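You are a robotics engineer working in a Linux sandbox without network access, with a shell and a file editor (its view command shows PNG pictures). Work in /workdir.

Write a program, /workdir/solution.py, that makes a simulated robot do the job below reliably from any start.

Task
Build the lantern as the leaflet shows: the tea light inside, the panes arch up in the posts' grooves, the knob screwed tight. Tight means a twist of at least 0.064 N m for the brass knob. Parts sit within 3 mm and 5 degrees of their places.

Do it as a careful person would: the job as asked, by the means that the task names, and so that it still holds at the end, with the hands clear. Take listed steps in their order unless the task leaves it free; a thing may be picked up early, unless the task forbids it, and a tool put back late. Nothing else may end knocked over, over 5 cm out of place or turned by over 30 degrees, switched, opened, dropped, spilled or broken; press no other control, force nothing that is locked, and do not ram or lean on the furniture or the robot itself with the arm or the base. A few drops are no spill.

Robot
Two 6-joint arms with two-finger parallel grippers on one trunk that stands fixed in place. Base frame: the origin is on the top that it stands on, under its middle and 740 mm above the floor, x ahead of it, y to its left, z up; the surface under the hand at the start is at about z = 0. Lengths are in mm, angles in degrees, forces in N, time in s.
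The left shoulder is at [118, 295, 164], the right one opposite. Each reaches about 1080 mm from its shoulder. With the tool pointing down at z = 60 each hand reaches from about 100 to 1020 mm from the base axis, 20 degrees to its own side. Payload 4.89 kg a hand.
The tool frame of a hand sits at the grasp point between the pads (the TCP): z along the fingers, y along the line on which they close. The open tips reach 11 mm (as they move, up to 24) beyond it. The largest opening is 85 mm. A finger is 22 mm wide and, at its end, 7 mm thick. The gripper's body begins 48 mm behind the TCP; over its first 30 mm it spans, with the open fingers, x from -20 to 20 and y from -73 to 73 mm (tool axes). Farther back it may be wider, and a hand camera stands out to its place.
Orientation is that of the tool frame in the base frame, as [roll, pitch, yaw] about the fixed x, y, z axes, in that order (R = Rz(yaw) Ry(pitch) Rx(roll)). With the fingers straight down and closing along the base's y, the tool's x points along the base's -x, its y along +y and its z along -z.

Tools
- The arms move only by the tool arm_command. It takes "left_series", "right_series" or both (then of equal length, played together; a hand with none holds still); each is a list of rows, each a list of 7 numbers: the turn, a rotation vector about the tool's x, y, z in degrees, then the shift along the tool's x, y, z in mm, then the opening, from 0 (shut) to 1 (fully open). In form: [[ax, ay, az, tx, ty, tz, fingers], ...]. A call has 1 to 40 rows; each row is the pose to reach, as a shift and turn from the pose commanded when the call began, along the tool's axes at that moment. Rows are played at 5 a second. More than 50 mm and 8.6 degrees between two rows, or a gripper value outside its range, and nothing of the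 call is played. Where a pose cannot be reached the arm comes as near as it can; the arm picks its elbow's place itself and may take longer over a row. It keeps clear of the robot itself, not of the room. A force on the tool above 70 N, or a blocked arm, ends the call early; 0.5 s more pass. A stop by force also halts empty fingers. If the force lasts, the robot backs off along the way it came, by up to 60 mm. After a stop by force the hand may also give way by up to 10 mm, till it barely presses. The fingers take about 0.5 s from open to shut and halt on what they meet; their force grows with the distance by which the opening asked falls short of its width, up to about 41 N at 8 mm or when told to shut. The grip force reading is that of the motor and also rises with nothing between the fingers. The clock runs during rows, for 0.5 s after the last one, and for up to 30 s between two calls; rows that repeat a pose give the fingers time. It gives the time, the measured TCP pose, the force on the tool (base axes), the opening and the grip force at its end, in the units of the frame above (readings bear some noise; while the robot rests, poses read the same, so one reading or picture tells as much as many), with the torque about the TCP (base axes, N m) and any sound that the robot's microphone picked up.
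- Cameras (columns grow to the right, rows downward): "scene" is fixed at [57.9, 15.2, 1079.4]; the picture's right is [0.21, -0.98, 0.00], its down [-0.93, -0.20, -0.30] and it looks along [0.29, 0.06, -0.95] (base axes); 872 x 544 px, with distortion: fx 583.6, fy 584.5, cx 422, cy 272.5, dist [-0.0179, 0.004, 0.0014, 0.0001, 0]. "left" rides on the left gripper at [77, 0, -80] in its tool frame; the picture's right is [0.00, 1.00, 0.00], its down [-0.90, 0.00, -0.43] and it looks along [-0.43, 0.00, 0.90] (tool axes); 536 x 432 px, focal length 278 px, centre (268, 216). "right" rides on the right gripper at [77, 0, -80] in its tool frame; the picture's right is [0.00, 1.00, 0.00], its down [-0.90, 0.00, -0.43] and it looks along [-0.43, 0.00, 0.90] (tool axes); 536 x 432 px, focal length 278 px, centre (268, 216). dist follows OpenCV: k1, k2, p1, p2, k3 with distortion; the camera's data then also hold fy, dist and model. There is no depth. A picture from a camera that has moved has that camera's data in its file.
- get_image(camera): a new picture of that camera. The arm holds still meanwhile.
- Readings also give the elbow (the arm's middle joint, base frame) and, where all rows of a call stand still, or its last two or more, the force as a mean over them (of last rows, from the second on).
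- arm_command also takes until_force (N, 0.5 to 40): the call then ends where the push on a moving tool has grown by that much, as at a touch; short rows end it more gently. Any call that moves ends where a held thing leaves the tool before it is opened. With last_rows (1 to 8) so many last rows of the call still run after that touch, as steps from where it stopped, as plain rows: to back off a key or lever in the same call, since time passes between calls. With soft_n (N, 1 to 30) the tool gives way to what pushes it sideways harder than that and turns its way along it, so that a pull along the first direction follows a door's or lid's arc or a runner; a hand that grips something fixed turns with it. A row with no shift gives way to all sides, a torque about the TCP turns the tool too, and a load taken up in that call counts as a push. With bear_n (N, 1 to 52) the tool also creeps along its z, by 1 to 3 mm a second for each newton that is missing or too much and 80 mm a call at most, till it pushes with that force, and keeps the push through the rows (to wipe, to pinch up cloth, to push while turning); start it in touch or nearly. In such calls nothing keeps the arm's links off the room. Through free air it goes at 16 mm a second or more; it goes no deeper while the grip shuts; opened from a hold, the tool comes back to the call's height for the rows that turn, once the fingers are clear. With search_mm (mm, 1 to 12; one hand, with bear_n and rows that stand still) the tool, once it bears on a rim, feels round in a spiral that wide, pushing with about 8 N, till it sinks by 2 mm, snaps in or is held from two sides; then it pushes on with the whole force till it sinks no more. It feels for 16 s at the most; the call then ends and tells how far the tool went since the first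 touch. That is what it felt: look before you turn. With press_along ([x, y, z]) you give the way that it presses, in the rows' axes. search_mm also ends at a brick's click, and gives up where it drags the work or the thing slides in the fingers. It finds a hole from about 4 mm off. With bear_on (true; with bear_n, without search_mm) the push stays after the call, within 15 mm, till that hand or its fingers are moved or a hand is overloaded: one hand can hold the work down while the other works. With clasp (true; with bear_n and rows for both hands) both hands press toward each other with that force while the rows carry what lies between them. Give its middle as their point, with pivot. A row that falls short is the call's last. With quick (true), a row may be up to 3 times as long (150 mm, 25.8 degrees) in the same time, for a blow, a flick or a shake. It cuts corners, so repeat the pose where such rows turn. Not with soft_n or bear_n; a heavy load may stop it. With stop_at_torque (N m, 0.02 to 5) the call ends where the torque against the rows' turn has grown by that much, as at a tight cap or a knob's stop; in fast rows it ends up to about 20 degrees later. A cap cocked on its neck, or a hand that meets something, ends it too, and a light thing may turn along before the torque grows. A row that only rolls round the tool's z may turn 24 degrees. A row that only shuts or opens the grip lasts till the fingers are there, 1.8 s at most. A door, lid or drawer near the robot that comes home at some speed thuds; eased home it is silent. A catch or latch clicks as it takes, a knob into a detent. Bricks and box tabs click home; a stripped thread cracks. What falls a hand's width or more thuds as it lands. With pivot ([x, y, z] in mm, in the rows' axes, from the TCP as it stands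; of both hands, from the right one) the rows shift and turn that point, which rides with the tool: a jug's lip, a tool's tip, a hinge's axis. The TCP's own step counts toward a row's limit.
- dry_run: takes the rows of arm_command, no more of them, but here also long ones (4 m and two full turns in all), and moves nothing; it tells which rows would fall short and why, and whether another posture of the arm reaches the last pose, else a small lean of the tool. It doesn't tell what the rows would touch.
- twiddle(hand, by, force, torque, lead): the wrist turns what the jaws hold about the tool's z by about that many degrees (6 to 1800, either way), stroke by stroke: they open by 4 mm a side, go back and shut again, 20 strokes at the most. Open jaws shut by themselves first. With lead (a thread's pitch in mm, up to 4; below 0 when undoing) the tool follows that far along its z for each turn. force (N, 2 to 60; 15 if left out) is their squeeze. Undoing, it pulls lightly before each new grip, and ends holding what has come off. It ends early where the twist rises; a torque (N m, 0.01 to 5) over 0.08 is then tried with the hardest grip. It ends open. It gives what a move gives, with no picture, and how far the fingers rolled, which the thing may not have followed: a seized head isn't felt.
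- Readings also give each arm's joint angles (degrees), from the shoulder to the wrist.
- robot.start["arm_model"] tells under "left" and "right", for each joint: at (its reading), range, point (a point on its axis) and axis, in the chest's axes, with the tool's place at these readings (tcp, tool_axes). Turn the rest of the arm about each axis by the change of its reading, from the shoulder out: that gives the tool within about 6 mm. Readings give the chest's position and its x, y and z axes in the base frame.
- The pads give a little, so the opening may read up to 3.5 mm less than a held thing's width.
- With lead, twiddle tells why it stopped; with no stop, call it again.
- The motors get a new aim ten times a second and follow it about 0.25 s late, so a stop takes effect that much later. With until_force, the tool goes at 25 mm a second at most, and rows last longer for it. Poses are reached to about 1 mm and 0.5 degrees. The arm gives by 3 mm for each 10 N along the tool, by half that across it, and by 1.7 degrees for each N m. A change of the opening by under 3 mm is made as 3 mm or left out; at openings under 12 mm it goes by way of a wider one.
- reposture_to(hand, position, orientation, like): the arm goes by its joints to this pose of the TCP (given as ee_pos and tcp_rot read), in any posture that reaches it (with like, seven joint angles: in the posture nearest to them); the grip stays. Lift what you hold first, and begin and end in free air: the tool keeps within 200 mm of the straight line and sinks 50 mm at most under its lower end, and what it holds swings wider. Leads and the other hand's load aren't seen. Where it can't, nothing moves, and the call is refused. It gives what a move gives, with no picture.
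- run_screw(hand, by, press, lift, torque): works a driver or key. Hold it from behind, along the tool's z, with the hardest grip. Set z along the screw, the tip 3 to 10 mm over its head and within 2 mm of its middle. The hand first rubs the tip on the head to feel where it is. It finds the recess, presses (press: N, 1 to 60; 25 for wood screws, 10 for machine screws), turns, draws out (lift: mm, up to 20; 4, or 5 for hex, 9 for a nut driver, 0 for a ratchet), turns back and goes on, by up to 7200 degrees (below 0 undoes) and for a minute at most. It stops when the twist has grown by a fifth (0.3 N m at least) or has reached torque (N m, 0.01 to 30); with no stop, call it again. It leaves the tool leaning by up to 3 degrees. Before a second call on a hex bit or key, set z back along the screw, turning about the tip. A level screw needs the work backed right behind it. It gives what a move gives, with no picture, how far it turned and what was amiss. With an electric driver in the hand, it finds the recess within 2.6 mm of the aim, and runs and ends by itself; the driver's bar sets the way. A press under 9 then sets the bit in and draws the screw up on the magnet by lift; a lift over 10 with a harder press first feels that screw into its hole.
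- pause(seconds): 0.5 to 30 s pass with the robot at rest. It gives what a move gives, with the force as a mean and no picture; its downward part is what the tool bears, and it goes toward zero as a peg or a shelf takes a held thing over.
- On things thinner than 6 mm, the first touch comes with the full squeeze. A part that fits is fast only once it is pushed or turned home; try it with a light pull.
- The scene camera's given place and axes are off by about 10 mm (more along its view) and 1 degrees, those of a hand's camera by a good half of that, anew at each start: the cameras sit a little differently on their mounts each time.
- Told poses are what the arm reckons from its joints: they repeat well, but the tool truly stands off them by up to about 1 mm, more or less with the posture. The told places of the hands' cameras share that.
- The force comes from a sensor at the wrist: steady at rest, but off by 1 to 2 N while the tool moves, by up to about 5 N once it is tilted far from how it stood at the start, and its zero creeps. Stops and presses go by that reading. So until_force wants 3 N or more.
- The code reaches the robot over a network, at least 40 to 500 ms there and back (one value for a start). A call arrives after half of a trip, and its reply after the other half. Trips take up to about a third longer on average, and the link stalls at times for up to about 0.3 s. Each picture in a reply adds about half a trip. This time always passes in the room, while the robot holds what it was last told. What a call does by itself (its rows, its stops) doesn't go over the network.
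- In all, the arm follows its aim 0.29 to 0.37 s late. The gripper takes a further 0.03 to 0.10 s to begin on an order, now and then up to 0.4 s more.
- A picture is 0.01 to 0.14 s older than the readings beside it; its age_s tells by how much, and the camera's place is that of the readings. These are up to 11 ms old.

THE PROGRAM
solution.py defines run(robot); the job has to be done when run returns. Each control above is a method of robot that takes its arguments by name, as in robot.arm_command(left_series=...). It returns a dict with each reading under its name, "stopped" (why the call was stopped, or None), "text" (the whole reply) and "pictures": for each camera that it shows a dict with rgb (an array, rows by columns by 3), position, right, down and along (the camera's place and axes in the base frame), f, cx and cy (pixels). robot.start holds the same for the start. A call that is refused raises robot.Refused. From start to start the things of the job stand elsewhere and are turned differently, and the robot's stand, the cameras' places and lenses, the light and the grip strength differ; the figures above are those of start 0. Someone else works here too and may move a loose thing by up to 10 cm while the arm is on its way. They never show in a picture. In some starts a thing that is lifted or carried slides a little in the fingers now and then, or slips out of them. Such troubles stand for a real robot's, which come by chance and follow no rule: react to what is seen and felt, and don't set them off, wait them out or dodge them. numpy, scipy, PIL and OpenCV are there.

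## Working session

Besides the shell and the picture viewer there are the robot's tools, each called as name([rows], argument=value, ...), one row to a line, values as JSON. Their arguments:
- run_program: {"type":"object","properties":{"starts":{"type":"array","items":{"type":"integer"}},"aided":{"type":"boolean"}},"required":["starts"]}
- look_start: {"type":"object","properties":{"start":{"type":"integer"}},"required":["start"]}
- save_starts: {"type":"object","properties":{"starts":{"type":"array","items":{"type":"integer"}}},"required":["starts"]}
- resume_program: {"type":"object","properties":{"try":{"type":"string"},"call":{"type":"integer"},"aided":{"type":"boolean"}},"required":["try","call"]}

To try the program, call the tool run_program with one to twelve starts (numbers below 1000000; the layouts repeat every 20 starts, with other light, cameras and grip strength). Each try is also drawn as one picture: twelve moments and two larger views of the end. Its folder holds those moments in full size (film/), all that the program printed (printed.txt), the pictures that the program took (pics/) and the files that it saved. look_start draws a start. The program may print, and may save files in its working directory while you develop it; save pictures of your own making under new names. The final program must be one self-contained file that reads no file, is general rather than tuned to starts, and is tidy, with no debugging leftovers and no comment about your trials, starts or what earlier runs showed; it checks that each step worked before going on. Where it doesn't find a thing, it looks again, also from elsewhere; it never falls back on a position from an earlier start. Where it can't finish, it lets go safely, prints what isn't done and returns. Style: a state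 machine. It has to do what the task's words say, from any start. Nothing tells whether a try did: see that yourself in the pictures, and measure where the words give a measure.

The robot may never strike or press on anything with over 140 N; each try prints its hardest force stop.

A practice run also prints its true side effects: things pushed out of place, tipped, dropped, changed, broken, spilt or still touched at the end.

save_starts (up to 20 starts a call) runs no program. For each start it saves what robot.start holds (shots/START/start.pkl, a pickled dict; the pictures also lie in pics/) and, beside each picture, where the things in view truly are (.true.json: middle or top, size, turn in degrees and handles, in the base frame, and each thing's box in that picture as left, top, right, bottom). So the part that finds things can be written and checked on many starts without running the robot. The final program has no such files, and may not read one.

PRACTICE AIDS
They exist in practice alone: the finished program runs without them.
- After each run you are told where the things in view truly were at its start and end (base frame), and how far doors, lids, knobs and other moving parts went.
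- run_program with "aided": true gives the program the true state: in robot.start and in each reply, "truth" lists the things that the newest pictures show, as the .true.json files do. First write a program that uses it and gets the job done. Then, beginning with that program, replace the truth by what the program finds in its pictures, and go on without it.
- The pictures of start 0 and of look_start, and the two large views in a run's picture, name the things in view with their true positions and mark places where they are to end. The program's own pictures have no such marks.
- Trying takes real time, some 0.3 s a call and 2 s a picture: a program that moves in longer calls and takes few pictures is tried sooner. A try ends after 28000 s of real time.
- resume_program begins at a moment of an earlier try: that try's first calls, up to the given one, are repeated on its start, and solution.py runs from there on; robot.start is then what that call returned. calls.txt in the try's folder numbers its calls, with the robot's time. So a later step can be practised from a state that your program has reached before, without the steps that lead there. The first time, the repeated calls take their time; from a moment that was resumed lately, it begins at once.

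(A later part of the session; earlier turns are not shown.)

```bash
cd /workdir && cat src/a_geom.py src/b_parts.py
```

```text
import contextlib
import functools
import itertools

import cv2
import numpy as np
from scipy import ndimage
from scipy.spatial import ConvexHull, cKDTree
from scipy.spatial.transform import Rotation

# ------------------------------------------------------------------ geometry

X, Y, Z = np.eye(3)


def unit(v):
    v = np.asarray(v, float)
    return v / max(np.linalg.norm(v), 1e-12)


def turn(axis, degrees):
    return Rotation.from_rotvec(unit(axis) * np.radians(degrees)).as_matrix()


def pose(position=(0, 0, 0), axes=None):
    T = np.eye(4)
    T[:3, 3] = position
    if axes is not None:
        T[:3, :3] = axes
    return T


def spin(axis, degrees):
    return pose(axes=turn(axis, degrees))


def shift(x, y, z):
    return pose((x, y, z))


def inv(T):
    return pose(-T[:3, :3].T @ T[:3, 3], T[:3, :3].T)


def apply(T, points):
    return np.asarray(points, float) @ T[:3, :3].T + T[:3, 3]


def rotvec(R):
    return Rotation.from_matrix(R[:3, :3]).as_rotvec(degrees=True)


def twist(x):
    """Pose from a shift (mm) and a rotation vector (degrees)."""
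    return pose(x[:3], Rotation.from_rotvec(x[3:], degrees=True).as_matrix())


def untwist(T):
    return np.r_[T[:3, 3], rotvec(T)]


def wrap(angle, period=360.0):
    return (angle + period / 2) % period - period / 2


def swing(a, b):
    """The smallest rotation that takes direction a to direction b."""
    a, b = unit(a), unit(b)
    axis = np.cross(a, b)
    if np.linalg.norm(axis) < 1e-9:
        return np.eye(3) if a @ b > 0 else turn(np.cross(a, (0.3, 0.5, 0.8)), 180)
    return turn(axis, np.degrees(np.arctan2(np.linalg.norm(axis), a @ b)))


def lean(T):
    """Angle between a pose's z axis and the vertical."""
    return np.degrees(np.arccos(np.clip(T[2, 2], -1, 1)))


def heading(T):
    """Turn of a pose about the vertical, once its lean is taken out."""
    R = swing(T[:3, 2], Z) @ T[:3, :3]
    return np.degrees(np.arctan2(R[1, 0], R[0, 0]))


def upright(position, yaw=0.0):
    return pose(position, turn(Z, yaw))


def gap(A, B):
    """Distance (mm) and angle (degrees) between two poses."""
    return np.linalg.norm(A[:3, 3] - B[:3, 3]), np.linalg.norm(rotvec(inv(A) @ B))


def raised(T, height):
    return shift(0, 0, height) @ T


def level_match(points, seen):
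    """The level shift and turn that take points nearest to where they are seen."""
    a, b = points - points.mean(0), seen - seen.mean(0)
    yaw = np.degrees(np.arctan2(np.cross(a, b)[:, 2].sum(), (a * b)[:, :2].sum()))
    return upright((*seen.mean(0)[:2], 0), yaw) @ shift(*-points.mean(0)[:2], 0)


def square(side, z, at=(0, 0)):
    h = side / 2
    return np.array([(at[0] + a * h, at[1] + b * h, z) for a, b in ((1, 1), (-1, 1), (-1, -1), (1, -1))])


def circle(radius, z, n=36):
    a = np.arange(n) * 2 * np.pi / n
    return np.c_[radius * np.cos(a), radius * np.sin(a), np.full(n, float(z))]


class Solid:
    """A convex body, given by its corners."""

    def __init__(self, *corners):
        self.corners = np.vstack(corners).astype(float)
        self.planes = np.unique(np.round(ConvexHull(self.corners).equations, 5), axis=0)
        self.low, self.high = self.corners.min(0), self.corners.max(0)
        self.middle = (self.low + self.high) / 2

    def distance(self, points):
        """A lower bound of the points' distance; below 0 inside."""
        return (points @ self.planes[:, :3].T + self.planes[:, 3]).max(1)

    def blocks(self, eye, points, grow):
        """Which of the sight lines from eye to points pass through the body."""
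        start = self.planes[:, :3] @ eye + self.planes[:, 3] - grow
        rate = (points - eye) @ self.planes[:, :3].T
        rate[np.abs(rate) < 1e-9] = 1e-9
        t = -start / rate
        enter = np.where(rate < 0, t, 0).max(1).clip(0)
        leave = np.where(rate > 0, t, 1).min(1).clip(None, 1)
        return enter < leave


def box(x0, x1, y0, y1, z0, z1):
    return Solid(list(itertools.product((x0, x1), (y0, y1), (z0, z1))))


def drum(r0, z0, r1, z1):
    return Solid(circle(r0, z0, 20), circle(r1, z1, 20))


def quarters(solid):
    return [Solid(apply(spin(Z, 90 * k), solid.corners)) for k in range(4)]


def surface_points(solid, spacing):
    """Points spread over a solid's surface, its corners among them."""
    points = []
    for triangle in solid.corners[ConvexHull(solid.corners).simplices]:
        n = int(np.ceil(np.linalg.norm(triangle - np.roll(triangle, 1, 0), axis=1).max() / spacing))
        points += [np.array([i, j, n - i - j]) @ triangle / n for i in range(n + 1) for j in range(n + 1 - i)]
    points = np.array(points)
    _, first = np.unique(np.round((points - solid.middle) / (0.8 * spacing)), axis=0, return_index=True)
    return np.vstack([solid.corners, points[first]])


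class Shape:
    """A part's solids, and the edges by which it is found in pictures.

    loops and lines are straight edges, rings are (radius, z), cones are
    (r0, z0, r1, z1) whose outlines depend on the view. An outlined shape is
    one box, of which only the outline counts."""

    def __init__(self, solids, loops=(), lines=(), rings=(), cones=(), outlined=False, step=2.5):
        self.solids, self.cones, self.outlined, self.step = solids, cones, outlined, step
        lines = list(lines) + [(p[i - 1], p[i]) for p in loops for i in range(len(p))]
        self.fixed = [self._line(a, b) for a, b in lines]
        for radius, z in rings:
            points = circle(radius, z, max(12, int(2 * np.pi * radius / step)))
            self.fixed.append((points, np.cross(Z, points) / radius))
        self.corners = np.vstack([s.corners for s in solids])

    def _line(self, a, b):
        a, b = np.asarray(a, float), np.asarray(b, float)
        n = max(1, int(np.linalg.norm(b - a) / self.step))
        return a + np.outer((np.arange(n) + 0.5) / n, b - a), np.tile(unit(b - a), (n, 1))

    def edges(self, eye):
        """Points on the edges, their directions and the numbers of their edges."""
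        runs = []
        for r0, z0, r1, z1 in self.cones:
            reach = (r0 + (r1 - r0) * (eye[2] - z0) / (z1 - z0)) / max(np.hypot(*eye[:2]), 1e-6)
            for side in (-1, 1) if abs(reach) < 1 else ():
                a = np.arctan2(eye[1], eye[0]) + side * np.arccos(reach)
                out = np.array([np.cos(a), np.sin(a), 0])
                runs.append(self._line(r0 * out + z0 * Z, r1 * out + z1 * Z))
        if self.outlined:
            ends = np.array([self.corners.min(0), self.corners.max(0)])
            facing = np.array([eye < ends[0], eye > ends[1]])
            for axis, i, j in itertools.product(range(3), range(2), range(2)):
                u, v = (axis + 1) % 3, (axis + 2) % 3
                if facing[i, u] != facing[j, v]:
                    line = ends.copy()
                    line[:, u], line[:, v] = ends[i, u], ends[j, v]
                    runs.append(self._line(*line))
        runs += self.fixed
        return (np.vstack([r[0] for r in runs]), np.vstack([r[1] for r in runs]),
                np.concatenate([np.full(len(r[0]), i) for i, r in enumerate(runs)]))


def hidden(things, eye, points, grow):
    """Which points are hidden from eye by things, a list of (solids, pose)."""
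    out = np.zeros(len(points), bool)
    for solids, T in things:
        local_eye, local = apply(inv(T), eye), apply(inv(T), points)
        for solid in solids:
            out |= solid.blocks(local_eye, local, grow)
    return out

# ------------------------------------------------------------------ the kit
# Each part's frame lies in the middle of its underside, z up; the foot's lies
# in the middle of its top, with x away from the robot and y toward the posts.

BOARD_TOP, FOOT_TOP = 9.0, 29.0
CORNERS = [(40, 40), (-40, 40), (-40, -40), (40, -40)]
GROOVE = [(8, 1.5), (3.5, 1.5), (3.5, -1.5), (8, -1.5)]
POST_OUTLINE = [(8, -8)] + GROOVE[::-1] + [(8, 8)] + [(y, x) for x, y in GROOVE] + [(-8, 8), (-8, -8)]
POST_STANDS = [(60, 180), (60, 250), (-10, 180), (-10, 250)]
PANE_STANDS = [(-5, -165), (65, -165), (-5, -275), (65, -275)]


def ring_wall(outer, inner, z0, z1):
    a, b = circle(outer, 0, 12), circle(inner / np.cos(np.pi / 12), 0, 12)
    return [Solid(*[np.array([a[i - 1], a[i], b[i - 1], b[i]]) + z * Z for z in (z0, z1)]) for i in range(12)]


def uprights(low, high):
    return list(zip(low, high))


FOOT = Shape([box(-58, 58, -58, 58, -20, 0)],
             loops=[square(116, 0), square(116, -20)] + [square(16.4, 0, c) for c in CORNERS], rings=[(22.4, 0)])
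BOARD = box(-150, 130, -330, 330, -29, -20)
RACKS = [box(-30, 80, 160, 270, -20, -8)] + [box(x - 12, x + 12, y - 44, y + 44, -20, -2) for x, y in PANE_STANDS]
LEAFLET = Solid([(x, y, z) for y in (-210, 210) for x, z in ((0, 0), (193, 265), (193, 0))])
LEAFLET_AHEAD = 155.0


class Pinch:
    """A place where a part can be held.

    frame   in the part, with y along the line on which the fingers close and z toward the hand
    depth   how far the finger tips reach past it
    tilts   by which the hand may lean about that y, either way
    flush   whether the tips have to stand on the ground"""

    def __init__(self, frame, width, depth, tilts, flush=False):
        self.frame, self.width, self.depth, self.tilts, self.flush = frame, width, depth, tilts, flush
        self.opening = min(width + 18, 80)


class Part:
    """A kind of part: how it looks, where it is held and how it goes in.

    turns     in how many turns about its axis it is alike (0: round)
    entry     how far above its seat it first meets what takes it
    pinches   where it can be held; by the first it is seated
    hull      solids that stand for it in outlines and in collision checks
    patches   solids that show its colour
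    marks     further (colour, point) pairs that tell one end from the other"""

    def __init__(self, name, shape, colour, turns, entry, pinches, hull=None, patches=None, marks=(), rolls=False):
        self.name, self.shape, self.colour, self.turns = name, shape, colour, turns
        self.entry, self.pinches, self.marks, self.rolls = entry, pinches, marks, rolls
        self.hull = hull or shape.solids
        self.size = np.linalg.norm(np.ptp(shape.corners, axis=0))
        self.points = np.vstack([surface_points(s, self.size / 25) for s in self.hull])
        self.middle = np.array([0, 0, self.hull[0].middle[2]])
        self.radius = np.hypot(*self.points[:, :2].T).max()
        self.envelope = Solid(*[s.corners for s in self.hull])
        self.area = ConvexHull(self.envelope.corners).area / 4
        self.flip = pose(2 * self.middle) @ spin(X, 180)
        probes = np.vstack([s.middle + 0.9 * (surface_points(s, self.size / 25) - s.middle) for s in patches or self.hull])
        self.probes = np.random.default_rng(0).permutation(probes)[:80]


ERECT, LEVEL, BELOW = (0, 8, 16, 24, 32), (55, 70, 80, 90, 100, 110, 125), (135, 148, 164, 180)

HOLDER = Part("candle holder",
              Shape([drum(21.9, 0, 21.9, 2.5)] + ring_wall(21.9, 19.7, 0, 20), step=2.0,
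                    rings=[(21.9, 20), (21.9, 0), (19.6, 20), (19.6, 2.5)], cones=[(21.9, 0, 21.9, 20)]),
              "brass", 0, entry=7, hull=[drum(22, 0, 22, 20)], rolls=True,
              pinches=[Pinch(shift(0, 0, 17), 44, 7.5, ERECT), Pinch(shift(0, 0, 10), 44, 8, (45, *LEVEL)),
                       Pinch(shift(0, 0, 3), 44, 6, BELOW)])
LIGHT = Part("tea light",
             Shape([drum(18.8, 0, 18.8, 36), drum(5, 36, 3, 54)], step=2.0,
                   rings=[(18.8, 36), (18.8, 0)], cones=[(18.8, 0, 18.8, 36)]),
             "pale", 0, entry=17.5, hull=[drum(19, 0, 19, 36)], rolls=True,
             marks=[("wood", (0, 0, 43)), ("wood", (0, 0, 46))],
             pinches=[Pinch(shift(0, 0, 29), 38, 8, (*ERECT, 45, 55)), Pinch(shift(0, 0, 18), 38, 8, LEVEL[1:]),
                      Pinch(shift(0, 0, 7), 38, 8, BELOW)])
POST = Part("post",
            Shape([box(-8, 8, -8, 8, 0, 120)], step=1.5, lines=uprights(square(16, 0), square(16, 120)),
                  loops=[[(x, y, 120) for x, y in POST_OUTLINE], square(16, 0)]),
            "pale", 4, entry=15,
            pinches=[Pinch(shift(0, 0, 108), 16, 14, ERECT), Pinch(shift(0, 0, 12), 16, 14, BELOW),
                     *(Pinch(shift(0, 0, z), 16, 6, (45, *LEVEL)) for z in (40, 60, 80, 20, 100))])
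PANE = Part("pane", Shape([box(-36, 36, -1, 1, 0, 104)], outlined=True, step=1.5),
            "red", 2, entry=105, marks=[("red", (x, 0, 84)) for x in (-20, 20)],
            patches=[box(*x, -1, 1, *z) for x, z in (((-36, -24), (0, 104)), ((24, 36), (0, 104)),
                                                     ((-24, 24), (0, 11)), ((-24, 24), (88, 104)))],
            pinches=[Pinch(shift(0, 0, 96), 2, 12, ERECT), Pinch(shift(0, 0, 8), 2, 12, BELOW),
                     *(Pinch(shift(28, 0, z), 2, 10, (45, *LEVEL, 135)) for z in (12, 45, 92)),
                     *(Pinch(upright((0, 0, z), 90), 72, 1, (80, 90, 100), flush=True) for z in (50, 25)),
                     *(Pinch(upright((0, 0, z), 90), 72, 5, (25, 45, 65, 115, 135, 155)) for z in (80, 52, 24))])
FRAME = Part("frame",
             Shape(quarters(box(30, 53, -53, 53, 10, 14)) + quarters(box(49, 53, -53, 53, 0, 14)),
                   loops=[square(106, 14), square(106, 0), square(60, 14), square(98, 0), square(60, 10)],
                   lines=uprights(square(106, 0), square(106, 14))),
             "pale", 4, entry=9, hull=quarters(box(30, 53, -53, 53, 0, 14)),
             pinches=[Pinch(shift(0, 41.5, 11), 23, 7.5, ERECT), Pinch(shift(0, 51, 3), 4, 4, BELOW[2:]),
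                      Pinch(shift(0, 48, 7) @ spin(X, -90), 14, 8, ERECT)])
ROOF_BODY = [Solid(square(94, 8), square(94, 10), square(30, 33.5)), Solid(square(30, 33.5), square(30, 48))]
ROOF = Part("roof",
            Shape(ROOF_BODY + [Solid(square(59, 0), square(59, 8)), drum(3, 48, 3, 58)],
                  loops=[square(94, 10), square(30, 33.5), square(30, 48), square(59, 0)],
                  lines=uprights(square(94, 10), square(30, 33.5)) + uprights(square(30, 33.5), square(30, 48))),
            "green", 4, entry=8, hull=ROOF_BODY + [Solid(square(59, 0), square(59, 8))],
            pinches=[Pinch(shift(0, 0, 44), 30, 8, ERECT), Pinch(shift(0, 0, 3), 59, 3.5, (164, 172, 180))])
KNOB = Part("knob",
            Shape([Solid(circle(11.6, 0, 20), circle(11.6, 16, 20), [26 * Z])], step=1.2,
                  rings=[(11.6, 16), (11.6, 0)], cones=[(11.6, 0, 11.6, 16), (11.6, 16, 0, 26)]),
            "brass", 0, entry=10, rolls=True,
            pinches=[Pinch(shift(0, 0, 12), 23.5, 8, ERECT[:4]), Pinch(shift(0, 0, 10), 23.5, 6, LEVEL + BELOW[:3])])


class Step:
    """A step of the leaflet: a part, its seat in the foot's frame and the earlier steps that carry it."""

    def __init__(self, part, seat, carriers=()):
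        self.part, self.seat, self.carriers = part, seat, carriers
        self.thing = None


def leaflet_steps():
    holder = Step(HOLDER, shift(0, 0, -7))
    light = Step(LIGHT, shift(0, 0, -4.5), [holder])
    posts = [Step(POST, upright((x, y, -15), 180 + 90 * k)) for k, (x, y) in enumerate(CORNERS)]
    panes = [Step(PANE, spin(Z, 90 * k) @ shift(0, 40, 0), [posts[k], posts[(k + 1) % 4]]) for k in range(4)]
    frame = Step(FRAME, shift(0, 0, 96), posts)
    roof = Step(ROOF, shift(0, 0, 103), [frame])
    knob = Step(KNOB, shift(0, 0, 151), [roof])
    return [holder, light, *posts, *panes, frame, roof, knob]
```

```bash
cd /workdir && cat src/c_fit.py src/d_arm.py
```

```text
# ------------------------------------------------------------------ pictures


def widen(mask, pixels):
    """A mask grown, or for pixels below 0 shrunk."""
    brush = cv2.getStructuringElement(cv2.MORPH_ELLIPSE, (2 * abs(pixels) + 1,) * 2)
    return (cv2.dilate if pixels > 0 else cv2.erode)(mask.astype(np.uint8), brush) > 0


class View:
    """One picture with its camera; covers lists what the gripper hides in it."""

    def __init__(self, picture, covers=()):
        self.rgb = np.ascontiguousarray(picture["rgb"][:, :, :3])
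        self.smooth = cv2.GaussianBlur(self.rgb.astype(np.float32), (0, 0), 0.6)
        u, _, vt = np.linalg.svd(np.c_[picture["right"], picture["down"], picture["along"]])
        self.camera = pose(picture["position"], u @ vt)
        self.tool = None
        self.focal = np.array([picture["f"], picture.get("fy", picture["f"])], float)
        self.centre = np.array([picture["cx"], picture["cy"]], float) - 0.5
        self.dist = np.asarray(picture.get("dist", np.zeros(5)), float)
        self.size = np.array(self.rgb.shape[1::-1])
        self.covers = list(covers)
        self.cache = {}

    def pixels(self, local):
        """Pixels of points given in the camera's frame."""
        xy = local[..., :2] / np.maximum(local[..., 2:], 1e-3)
        if self.dist.any():
            k1, k2, p1, p2, k3 = self.dist[:5]
            x, y = xy[..., 0], xy[..., 1]
            r2 = np.minimum(x * x + y * y, 3.0)
            k = 1 + r2 * (k1 + r2 * (k2 + r2 * k3))
            xy = np.stack([x * k + 2 * p1 * x * y + p2 * (r2 + 2 * x * x),
                           y * k + p1 * (r2 + 2 * y * y) + 2 * p2 * x * y], -1)
        return xy * self.focal + self.centre

    def project(self, points):
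        return self.pixels(apply(inv(self.camera), points))

    def inside(self, uv, margin=0):
        return ((uv >= margin) & (uv <= self.size - 1 - margin)).all(-1)

    def rays(self, uv):
        matrix = np.array([[self.focal[0], 0, self.centre[0]], [0, self.focal[1], self.centre[1]], [0, 0, 1]])
        xy = cv2.undistortPoints(np.asarray(uv, float).reshape(-1, 1, 2), matrix, self.dist)[:, 0]
        return np.c_[xy, np.ones(len(xy))] @ self.camera[:3, :3].T

    def on_level(self, uv, z):
        """Where the pixels' sight lines meet the level z."""
        rays, eye = self.rays(uv), self.camera[:3, 3]
        return eye + rays * ((z - eye[2]) / np.minimum(rays[:, 2:], -1e-3))

    def lookup(self, image, uv, outside):
        """The nearest values of a map of this picture."""
        at = np.rint(uv).astype(int).clip(0, self.size - 1)
        values = image[at[..., 1], at[..., 0]]
        values[~self.inside(uv)] = outside
        return values

    def outline(self, things, grow=0):
        """The pixels that things, a list of (solids, pose), take up."""
        mask = np.zeros(self.rgb.shape[:2], np.uint8)
        for solids, T in things:
            for solid in solids:
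                local = apply(inv(self.camera) @ T, solid.corners)
                if local[:, 2].max() > 15:
                    local[:, 2] = local[:, 2].clip(15)
                    uv = np.rint(self.pixels(local).clip(-4000, 4000) * 8).astype(np.int32)
                    cv2.fillConvexPoly(mask, cv2.convexHull(uv), 1, shift=3)
        return widen(mask, grow)

    def sample(self, uv):
        """Colours between the pixels."""
        image = self.smooth
        uv = np.asarray(uv, np.float32)
        flat = uv.reshape(-1, 2)
        grid = np.zeros((len(flat) // 1024 + 1, 1024, 2), np.float32)
        grid.reshape(-1, 2)[:len(flat)] = flat
        out = cv2.remap(image, grid, None, cv2.INTER_CUBIC, borderMode=cv2.BORDER_REPLICATE)
        return out.reshape((-1,) + image.shape[2:])[:len(flat)].reshape(uv.shape[:-1] + image.shape[2:])


class Loose:
    """A pose to be fitted. It may stray from its first guess by about sigma
    (mm along, degrees about the axes of frame); a sigma of 0 holds it."""

    def __init__(self, guess, sigma, frame=None, shape=None):
        self.guess, self.shape = guess, shape
        self.frame = guess if frame is None else frame
        self.sigma = np.maximum(np.asarray(sigma, float), 1e-4)
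        self.x = np.zeros(6)
        self.seen = self.matched = 0
        self.spread = self.sigma

    @property
    def pose(self):
        return self.frame @ twist(self.x) @ inv(self.frame) @ self.guess

    @property
    def support(self):
        """The share of its visible edges that the pictures bear out."""
        return self.matched / max(self.seen, 1)

    def motion(self, points):
        """How points that ride with the pose move with each unknown."""
        axes = self.frame[:3, :3]
        arm = points - apply(self.frame, self.x[:3])
        turning = np.cross(axes.T[None], arm[:, None]) * np.pi / 180
        return np.concatenate([np.broadcast_to(axes.T, turning.shape), turning], 1)


def visible_edges(view, camera, body, others):
    """Edge points of a body (in its frame) that show clearly, with pixels and normals."""
    T = body.pose
    eye = camera[:3, 3]
    points, along, number = body.shape.edges(apply(inv(T), eye))
    to_camera = inv(camera) @ T
    local = apply(to_camera, points)
    uv = view.pixels(local)
    step = view.pixels(apply(to_camera, points + 0.5 * along)) - uv
    length = np.linalg.norm(step, axis=1)
    keep = view.inside(uv, 4) & (local[:, 2] > 30) & (length * local[:, 2] > 0.08 * view.focal[0])
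    world = apply(T, points)
    for things, grow in (([(body.shape.solids, T)], -0.15), (view.covers, 1.0), (others, 0.3)):
        keep[keep] = ~hidden(things, eye, world[keep], grow)
    step = step[keep] / length[keep, None]
    points, uv, number = points[keep], uv[keep], number[keep]
    normal = np.c_[-step[:, 1], step[:, 0]]
    clear = np.ones(len(uv), bool)
    if len(uv) > 1 and not body.shape.outlined:
        i, j = cKDTree(uv).query_pairs(6.0, output_type="ndarray").T
        apart = np.abs(((uv[i] - uv[j]) * normal[i]).sum(1))
        twin = ((number[i] != number[j]) & (np.abs((normal[i] * normal[j]).sum(1)) > 0.97)
                & (apart > 0.7) & (apart < 2.4))
        clear[j[twin]] = False
        if not body.shape.cones:
            clear[i[twin]] = False
    return points[clear], uv[clear], normal[clear]


def edge_offsets(view, uv, normal, reach):
    """Along each normal, the offset and strength of the likeliest edge within reach."""
    s = np.arange(-reach - 1.5, reach + 1.6, 0.5)
    along = np.c_[normal[:, 1], -normal[:, 0]]
    line = uv[:, None] + s[None, :, None] * normal[:, None]
    colour = sum(view.sample(line + k * along[:, None]) for k in (-1.0, 0.0, 1.0)) / 3
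    change = colour[:, 2:] - colour[:, :-2]
    slope = np.linalg.norm(change, axis=2) / np.sqrt(3)
    noise = 0.9 + 0.012 * colour[:, 2:-2].mean(2)
    mid, before, after = slope[:, 1:-1], slope[:, :-2], slope[:, 2:]
    peak = (mid >= before) & (mid > after) & (mid > noise)
    place = s[2:-2] + 0.25 * (before - after) / np.minimum(before - 2 * mid + after, -1e-6)
    merit = np.where(peak, (mid - 0.5 * noise).clip(0) ** 0.7 * np.exp(-0.5 * (s[2:-2] / (0.6 * reach)) ** 2), 0)
    best = (np.arange(len(uv)), merit.argmax(1))
    return np.where(peak[best], place[best], 0), np.where(peak[best], mid[best] / noise[best], 0)


def fit(views, bodies, others=(), reaches=(8, 5, 3, 2), cameras=None):
    """Move the bodies till their edges lie on those in the views.

    cameras gives for each view the loose corrections (in its own frame) of its camera."""
    cameras = cameras or [[] for _ in views]
    unknowns = list(dict.fromkeys(list(bodies) + [c for cs in cameras for c in cs]))
    column = {u: slice(6 * i, 6 * i + 6) for i, u in enumerate(unknowns)}
    prior = np.concatenate([u.sigma for u in unknowns]) ** -2.0

    def camera_of(k):
        T = views[k].camera
        for correction in cameras[k]:
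            T = T @ correction.pose
        return T

    for reach in reaches:
        found = []
        for k, view in enumerate(views):
            for body in bodies:
                rest = list(others) + [(b.shape.solids, b.pose) for b in bodies if b is not body]
                points, uv, normal = visible_edges(view, camera_of(k), body, rest)
                if len(points):
                    offset, strength = edge_offsets(view, uv, normal, reach)
                    found.append((k, body, points, uv + offset[:, None] * normal, normal, strength))
        for scale in np.maximum(reach * np.array([0.5, 0.35, 0.2, 0.15]), 0.35):
            matrix = np.diag(prior)
            vector = -prior * np.concatenate([u.x for u in unknowns])
            for body in bodies:
                body.seen = body.matched = 0
            for k, body, points, target, normal, strength in found:
                camera, world = camera_of(k), apply(body.pose, points)
                local = apply(inv(camera), world)
                miss = ((target - views[k].pixels(local)) * normal).sum(1)
                pull = normal * views[k].focal / local[:, 2:]
                pull = np.c_[pull, -(pull * local[:, :2]).sum(1) / local[:, 2]]
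                rows = np.zeros((len(points), len(prior)))
                rows[:, column[body]] = np.einsum("nij,nj->ni", body.motion(world), pull @ camera[:3, :3].T)
                for correction in cameras[k]:
                    rows[:, column[correction]] = -np.einsum("nij,nj->ni", correction.motion(local), pull)
                weight = (strength / 6).clip(0, 1) ** 2 / (1 + (miss / scale) ** 2) ** 2 / 0.5 ** 2
                matrix = matrix + rows.T @ (rows * weight[:, None])
                vector = vector + rows.T @ (weight * miss)
                body.seen += len(points)
                body.matched += int(((strength > 1.5) & (np.abs(miss) < 0.8)).sum())
            change = np.linalg.solve(matrix, vector)
            for u in unknowns:
                u.x = u.x + change[column[u]]
    spread = np.sqrt(np.diag(np.linalg.inv(matrix)))
    for u in unknowns:
        u.spread = spread[column[u]]


def edge_strength(view, uv, normal):
    """How clearly the picture has edges across these normals at these pixels, 0 to 1."""
    if "tensor" not in view.cache:
        soft = cv2.GaussianBlur(view.smooth, (0, 0), 0.8)
        level = 6 + 0.1 * soft.mean(2, keepdims=True)
        gx, gy = (cv2.Sobel(soft, cv2.CV_32F, *order, scale=0.25) / level for order in ((1, 0), (0, 1)))
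        view.cache["tensor"] = np.dstack([(gx * gx).mean(2), 2 * (gx * gy).mean(2), (gy * gy).mean(2)])
    tensor = view.lookup(view.cache["tensor"], uv, 0.0)
    power = tensor[..., 0] * normal[:, 0] ** 2 + tensor[..., 1] * normal.prod(1) + tensor[..., 2] * normal[:, 1] ** 2
    return np.tanh(np.sqrt(power.clip(0)) * 1.5)


def grid(*spans):
    """All twists with each of the six values within +-span in the given step."""
    return np.array(list(itertools.product(*[np.arange(-s, s + 1e-6, d) if s else [0] for s, d in spans])))


def moved_points(frame, twists, points):
    """World points after each of many twists about the axes of frame."""
    turned = np.einsum("kij,nj->kni", Rotation.from_rotvec(twists[:, 3:], degrees=True).as_matrix(),
                       apply(inv(frame), points))
    return apply(frame, turned + twists[:, None, :3])


def scan(views, body, twists, others=()):
    """Set a body to that twist of many which puts its edges on the strongest ones in the views."""
    merit = np.zeros(len(twists))
    for view in views:
        points, _, normal = visible_edges(view, view.camera, body, others)
        every = slice(None, None, len(points) // 150 + 1)
        world = apply(body.guess, points[every])
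        for k in range(0, len(twists) if len(world) else 0, 2000):
            uv = view.project(moved_points(body.frame, twists[k:k + 2000], world))
            merit[k:k + 2000] += edge_strength(view, uv, normal[every]).sum(1)
    body.x = twists[np.argmax(merit - 1e-3 * np.abs(twists).sum(1))].astype(float)

# ------------------------------------------------------------------ the robot

DOWN = np.diag([-1.0, 1.0, -1.0])
OPEN = 85.0


class Trouble(Exception):
    """A step did not work out."""


def tip_reach(width):
    """How far the finger tips stand beyond the TCP at an opening."""
    return 24.5 - 57 + np.sqrt(57 ** 2 - (min(width, OPEN) / 2 - 5.2) ** 2)


def finger_solids(width):
    half, tip = max(width, 0) / 2, tip_reach(width)
    solids = []
    for s in (1, -1):
        solids += [box(-11, 11, s * half, s * (half + 8), tip - 38, tip),
                   box(-8, 8, s * (half + 7), s * (half + 15), tip - 45, tip - 4),
                   box(-14, 14, s * half, s * (half + 20), tip - 58, tip - 36),
                   box(-19, 19, s * half, s * min(half + 46, 74), -88, tip - 50)]
    return solids + [box(-19, 19, -half - 1, half + 1, -88, -42)]


HAND_SOLIDS = [drum(40, -200, 40, -80), box(-56, -34, -18, 18, -122, -83),
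               box(60, 98, -18, 18, -112, -72), box(30, 70, -10, 10, -135, -90)]
WRIST, LINK_RADIUS = -242 * Z, 62.0


@functools.cache
def hand_points(width):
    """Points on the surface of a gripper that is so far open."""
    return np.vstack([surface_points(s, 4.0 if s.corners[:, 2].max() > 0 else 10.0)
                      for s in finger_solids(width) + HAND_SOLIDS])


def cross_matrix(v):
    return np.array([[0, -v[2], v[1]], [v[2], 0, -v[0]], [-v[1], v[0], 0]])


class Chain:
    """An arm's kinematics, from the model that the robot gives of itself."""

    def __init__(self, model, chest):
        self.used = [i for i, axis in enumerate(model["axis"]) if np.any(axis)]
        self.zero = np.array(model["at"])[self.used]
        self.limits = np.array(model["range"], float)[self.used]
        self.limits[4] = 10, 170          # clear of the wrist's singular poses
        self.points = apply(chest, np.array(model["point"])[self.used])
        self.axes = np.array([chest[:3, :3] @ unit(model["axis"][i]) for i in self.used])
        self.crosses = [(cross_matrix(a), cross_matrix(a) @ cross_matrix(a)) for a in self.axes]
        u, _, vt = np.linalg.svd(np.array(model["tool_axes"]).T)
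        self.tool = chest @ pose(model["tcp"], u @ vt)

    def forward(self, q):
        """The tool's pose, and each joint's point and axis."""
        R, t = np.eye(3), np.zeros(3)
        points, axes = np.zeros((2, len(q), 3))
        for i, a in enumerate(np.radians(q - self.zero)):
            points[i], axes[i] = R @ self.points[i] + t, R @ self.axes[i]
            R = R @ (np.eye(3) + np.sin(a) * self.crosses[i][0] + (1 - np.cos(a)) * self.crosses[i][1])
            t = points[i] - R @ self.points[i]
        return pose(t, R) @ self.tool, points, axes

    def solve(self, T, q):
        """Joint angles for a pose, reached from q without a change of posture, or None."""
        for _ in range(25):
            now, points, axes = self.forward(q)
            off = T[:3, 3] - now[:3, 3]
            E = T[:3, :3] @ now[:3, :3].T
            turned = 0.5 * np.array([E[2, 1] - E[1, 2], E[0, 2] - E[2, 0], E[1, 0] - E[0, 1]])
            if np.abs(off).max() < 0.5 and np.abs(turned).max() < 0.002:
                return q
            J = np.c_[np.cross(axes, now[:3, 3] - points), 200 * axes].T
            step = np.degrees(np.linalg.solve(J.T @ J + 25 * np.eye(len(q)), J.T @ np.r_[off, 200 * turned]))
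            q = q + step / max(1, np.abs(step).max() / 15)
        return None

    def allows(self, q, margin):
        """Whether the angles of the first joints, or of all, lie in their ranges."""
        low, high = self.limits[:len(q)].T
        return bool(((q > low + margin) & (q < high - margin)).all())

    def track(self, A, q, B, margin=2.0):
        """Joint angles at B after a straight move from A, and the roll about the tool's z on the way."""
        roll = roll_between(A, B)
        for T in between(A, B, roll, 120, 25):
            q = self.solve(T, q)
            if q is None or not self.allows(q[:-1], margin):
                return None, roll
        _, _, axes = self.forward(q)
        extra = wrap(q[-1]) - q[-1]
        q = np.r_[q[:-1], q[-1] + extra]
        roll += extra * np.sign(axes[-1] @ B[:3, 2])
        return (q if self.allows(q, margin) else None), roll


def roll_between(A, B):
    R = (swing(A[:3, 2], B[:3, 2]) @ A[:3, :3]).T @ B[:3, :3]
    return np.degrees(np.arctan2(R[1, 0], R[0, 0]))


def between(A, B, roll, step, angle):
    """Poses on the straight way from A to B, with the given roll about the tool's z."""
    tilt = rotvec(swing(A[:3, 2], B[:3, 2]))
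    way = B[:3, 3] - A[:3, 3]
    n = int(np.ceil(max(np.linalg.norm(way) / step, np.hypot(np.linalg.norm(tilt), roll) / angle, 1e-6)))
    return [pose(A[:3, 3] + t * way, twist(np.r_[0, 0, 0, t * tilt])[:3, :3] @ A[:3, :3] @ turn(Z, t * roll))
            for t in np.arange(1, n + 1) / n]


class Hand:
    """One arm with its gripper and camera."""

    def __init__(self, rig, side):
        self.rig, self.side = rig, side
        start = rig.read
        self.chain = Chain(start["arm_model"][side], pose(start["chest position"], np.array(start["chest axes"]).T))
        self.base = self.chain.points[0]
        self.outward = np.sign(self.base[1])
        self.bias = np.eye(4)
        self.mount = inv(self.tool) @ View(start["pictures"][side]).camera
        self.aim, self.opening = self.tool, OPEN
        self.home = pose((340, self.outward * 287, 420), turn(Y, 15) @ DOWN)
        self.home_joints = self.chain.track(self.tool, self.joints, self.home)[0]

    def reading(self, name):
        return np.array(self.rig.read[f"{self.side}_{name}"], float)

    @property
    def tool(self):
        axes = Rotation.from_euler("xyz", self.reading("tcp_rot"), degrees=True).as_matrix()
        return self.bias @ pose(self.reading("ee_pos"), axes)

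    @property
    def joints(self):
        return self.reading("joint angles")[self.chain.used]

    @property
    def width(self):
        return float(self.reading("grip_width"))

    @property
    def force(self):
        return self.reading("wrist_force")

    def holds(self, width):
        """Whether the shut fingers have something of this width between them."""
        return max(width - 4, 0.8) < self.width < width + 2.5

    def posture(self, T):
        """Joint angles for a pose, or None where the arm cannot take it with some play."""
        if np.linalg.norm((apply(T, WRIST) - self.base)[:2]) < 238:
            return None
        return self.chain.track(self.home, self.home_joints, T, 8.0)[0]

    def links(self, q):
        """Points along the middle of the forearm and the wrist."""
        T, joints, _ = self.chain.forward(q)
        line = np.vstack([joints[2:5], apply(T, 1.1 * WRIST), apply(T, 0.85 * WRIST)])
        return np.vstack([np.linspace(a, b, 6) for a, b in zip(line, line[1:])])

    def room_from_arm(self, points, q):
        """How far points keep from the arm's base, shoulder and upper arm."""
        _, joints, axes = self.chain.forward(q)
        upper = joints[2] - joints[1]
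        line = [joints[0] * (1, 1, 0), joints[0], joints[1], joints[1] + upper - axes[1] * (upper @ axes[1])]
        middle = np.vstack([np.linspace(a, b, 12) for a, b in zip(line, line[1:])])
        return cKDTree(middle).query(points)[0].min(initial=np.inf) - LINK_RADIUS - 8

    def rows(self, poses):
        rows, last = [], np.zeros(3)
        for T in poses:
            S = inv(self.aim) @ T
            turned = rotvec(S)
            last = min(turned, turned - 360 * unit(turned), key=lambda v: np.linalg.norm(v - last))
            rows.append([float(v) for v in (*last, *S[:3, 3], self.opening / OPEN)])
        return {f"{self.side}_series": rows}

    def play(self, poses, **options):
        """Go through the poses; tells whether the touch that the options ask for ended the move."""
        while poses:
            n = 1
            while n < min(len(poses), 40) and gap(self.aim, poses[n])[1] < 160:
                n += 1
            stopped = self.rig.call("arm_command", **self.rows(poses[:n]), **options)["stopped"]
            if stopped and "as was asked" in stopped:
                way = unit(poses[n - 1][:3, 3] - self.aim[:3, 3])
                row = min(poses[:n], key=lambda T: sum(gap(T, self.tool)))
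                self.aim = pose(way * ((self.tool - row)[:3, 3] @ way)) @ row
                return True
            self.aim, poses = poses[n - 1], poses[n:]
            if stopped or gap(self.aim, self.tool)[0] > 8:
                self.aim = self.tool
                raise Trouble(stopped or f"the {self.side} arm fell short")
            self.aim = self.aim @ twist(0.1 * untwist(inv(self.aim) @ self.tool))
        return False

    def route(self, goals, step=40.0, angle=8.0):
        """Poses along straight moves through the goals, with the wrist kept in its range."""
        poses, T, q = [], self.aim, self.joints
        for goal in goals:
            q, roll = self.chain.track(T, q, goal)
            if q is None:
                return None
            poses += between(T, goal, roll, step, angle)
            T = goal
        return poses

    def obstacle_on(self, goals):
        """What the robot itself has against this route, or None."""
        poses = self.route(goals, 150.0, 45.0)
        if poses is None:
            return "out of reach"
        reply = self.rig.call("dry_run", **self.rows(poses[-40:]))
        return reply["text"] if "short" in reply["text"] else None

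    def move(self, *goals, step=40.0, **options):
        poses = self.route(goals, step)
        if poses is None:
            raise Trouble(f"the {self.side} arm cannot reach {np.round(goals[-1][:3, 3])}")
        return self.play(poses, **options)

    def set_fingers(self, opening, rows=3):
        self.opening = float(np.clip(opening, 0, OPEN))
        self.play([self.aim] * rows)

    def look(self):
        picture = self.rig.call("get_image", camera=self.side)["pictures"][self.side]
        view = View(picture, self.rig.covers(self))
        view.tool, view.camera = self.tool, self.tool @ self.mount
        return view


class Rig:
    """The robot, with its newest readings."""

    def __init__(self, robot):
        self.robot = robot
        self.read = dict(robot.start)
        self.hands = [Hand(self, "left"), Hand(self, "right")]

    def call(self, name, **arguments):
        reply = getattr(self.robot, name)(**arguments)
        self.read.update(reply)
        return reply

    def scene(self):
        return View(self.call("get_image", camera="scene")["pictures"]["scene"], self.covers())

    def covers(self, looking=None):
        return [(finger_solids(hand.width) + ([] if hand is looking else HAND_SOLIDS), hand.tool) for hand in self.hands]

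    def other(self, hand):
        return self.hands[hand is self.hands[0]]
```

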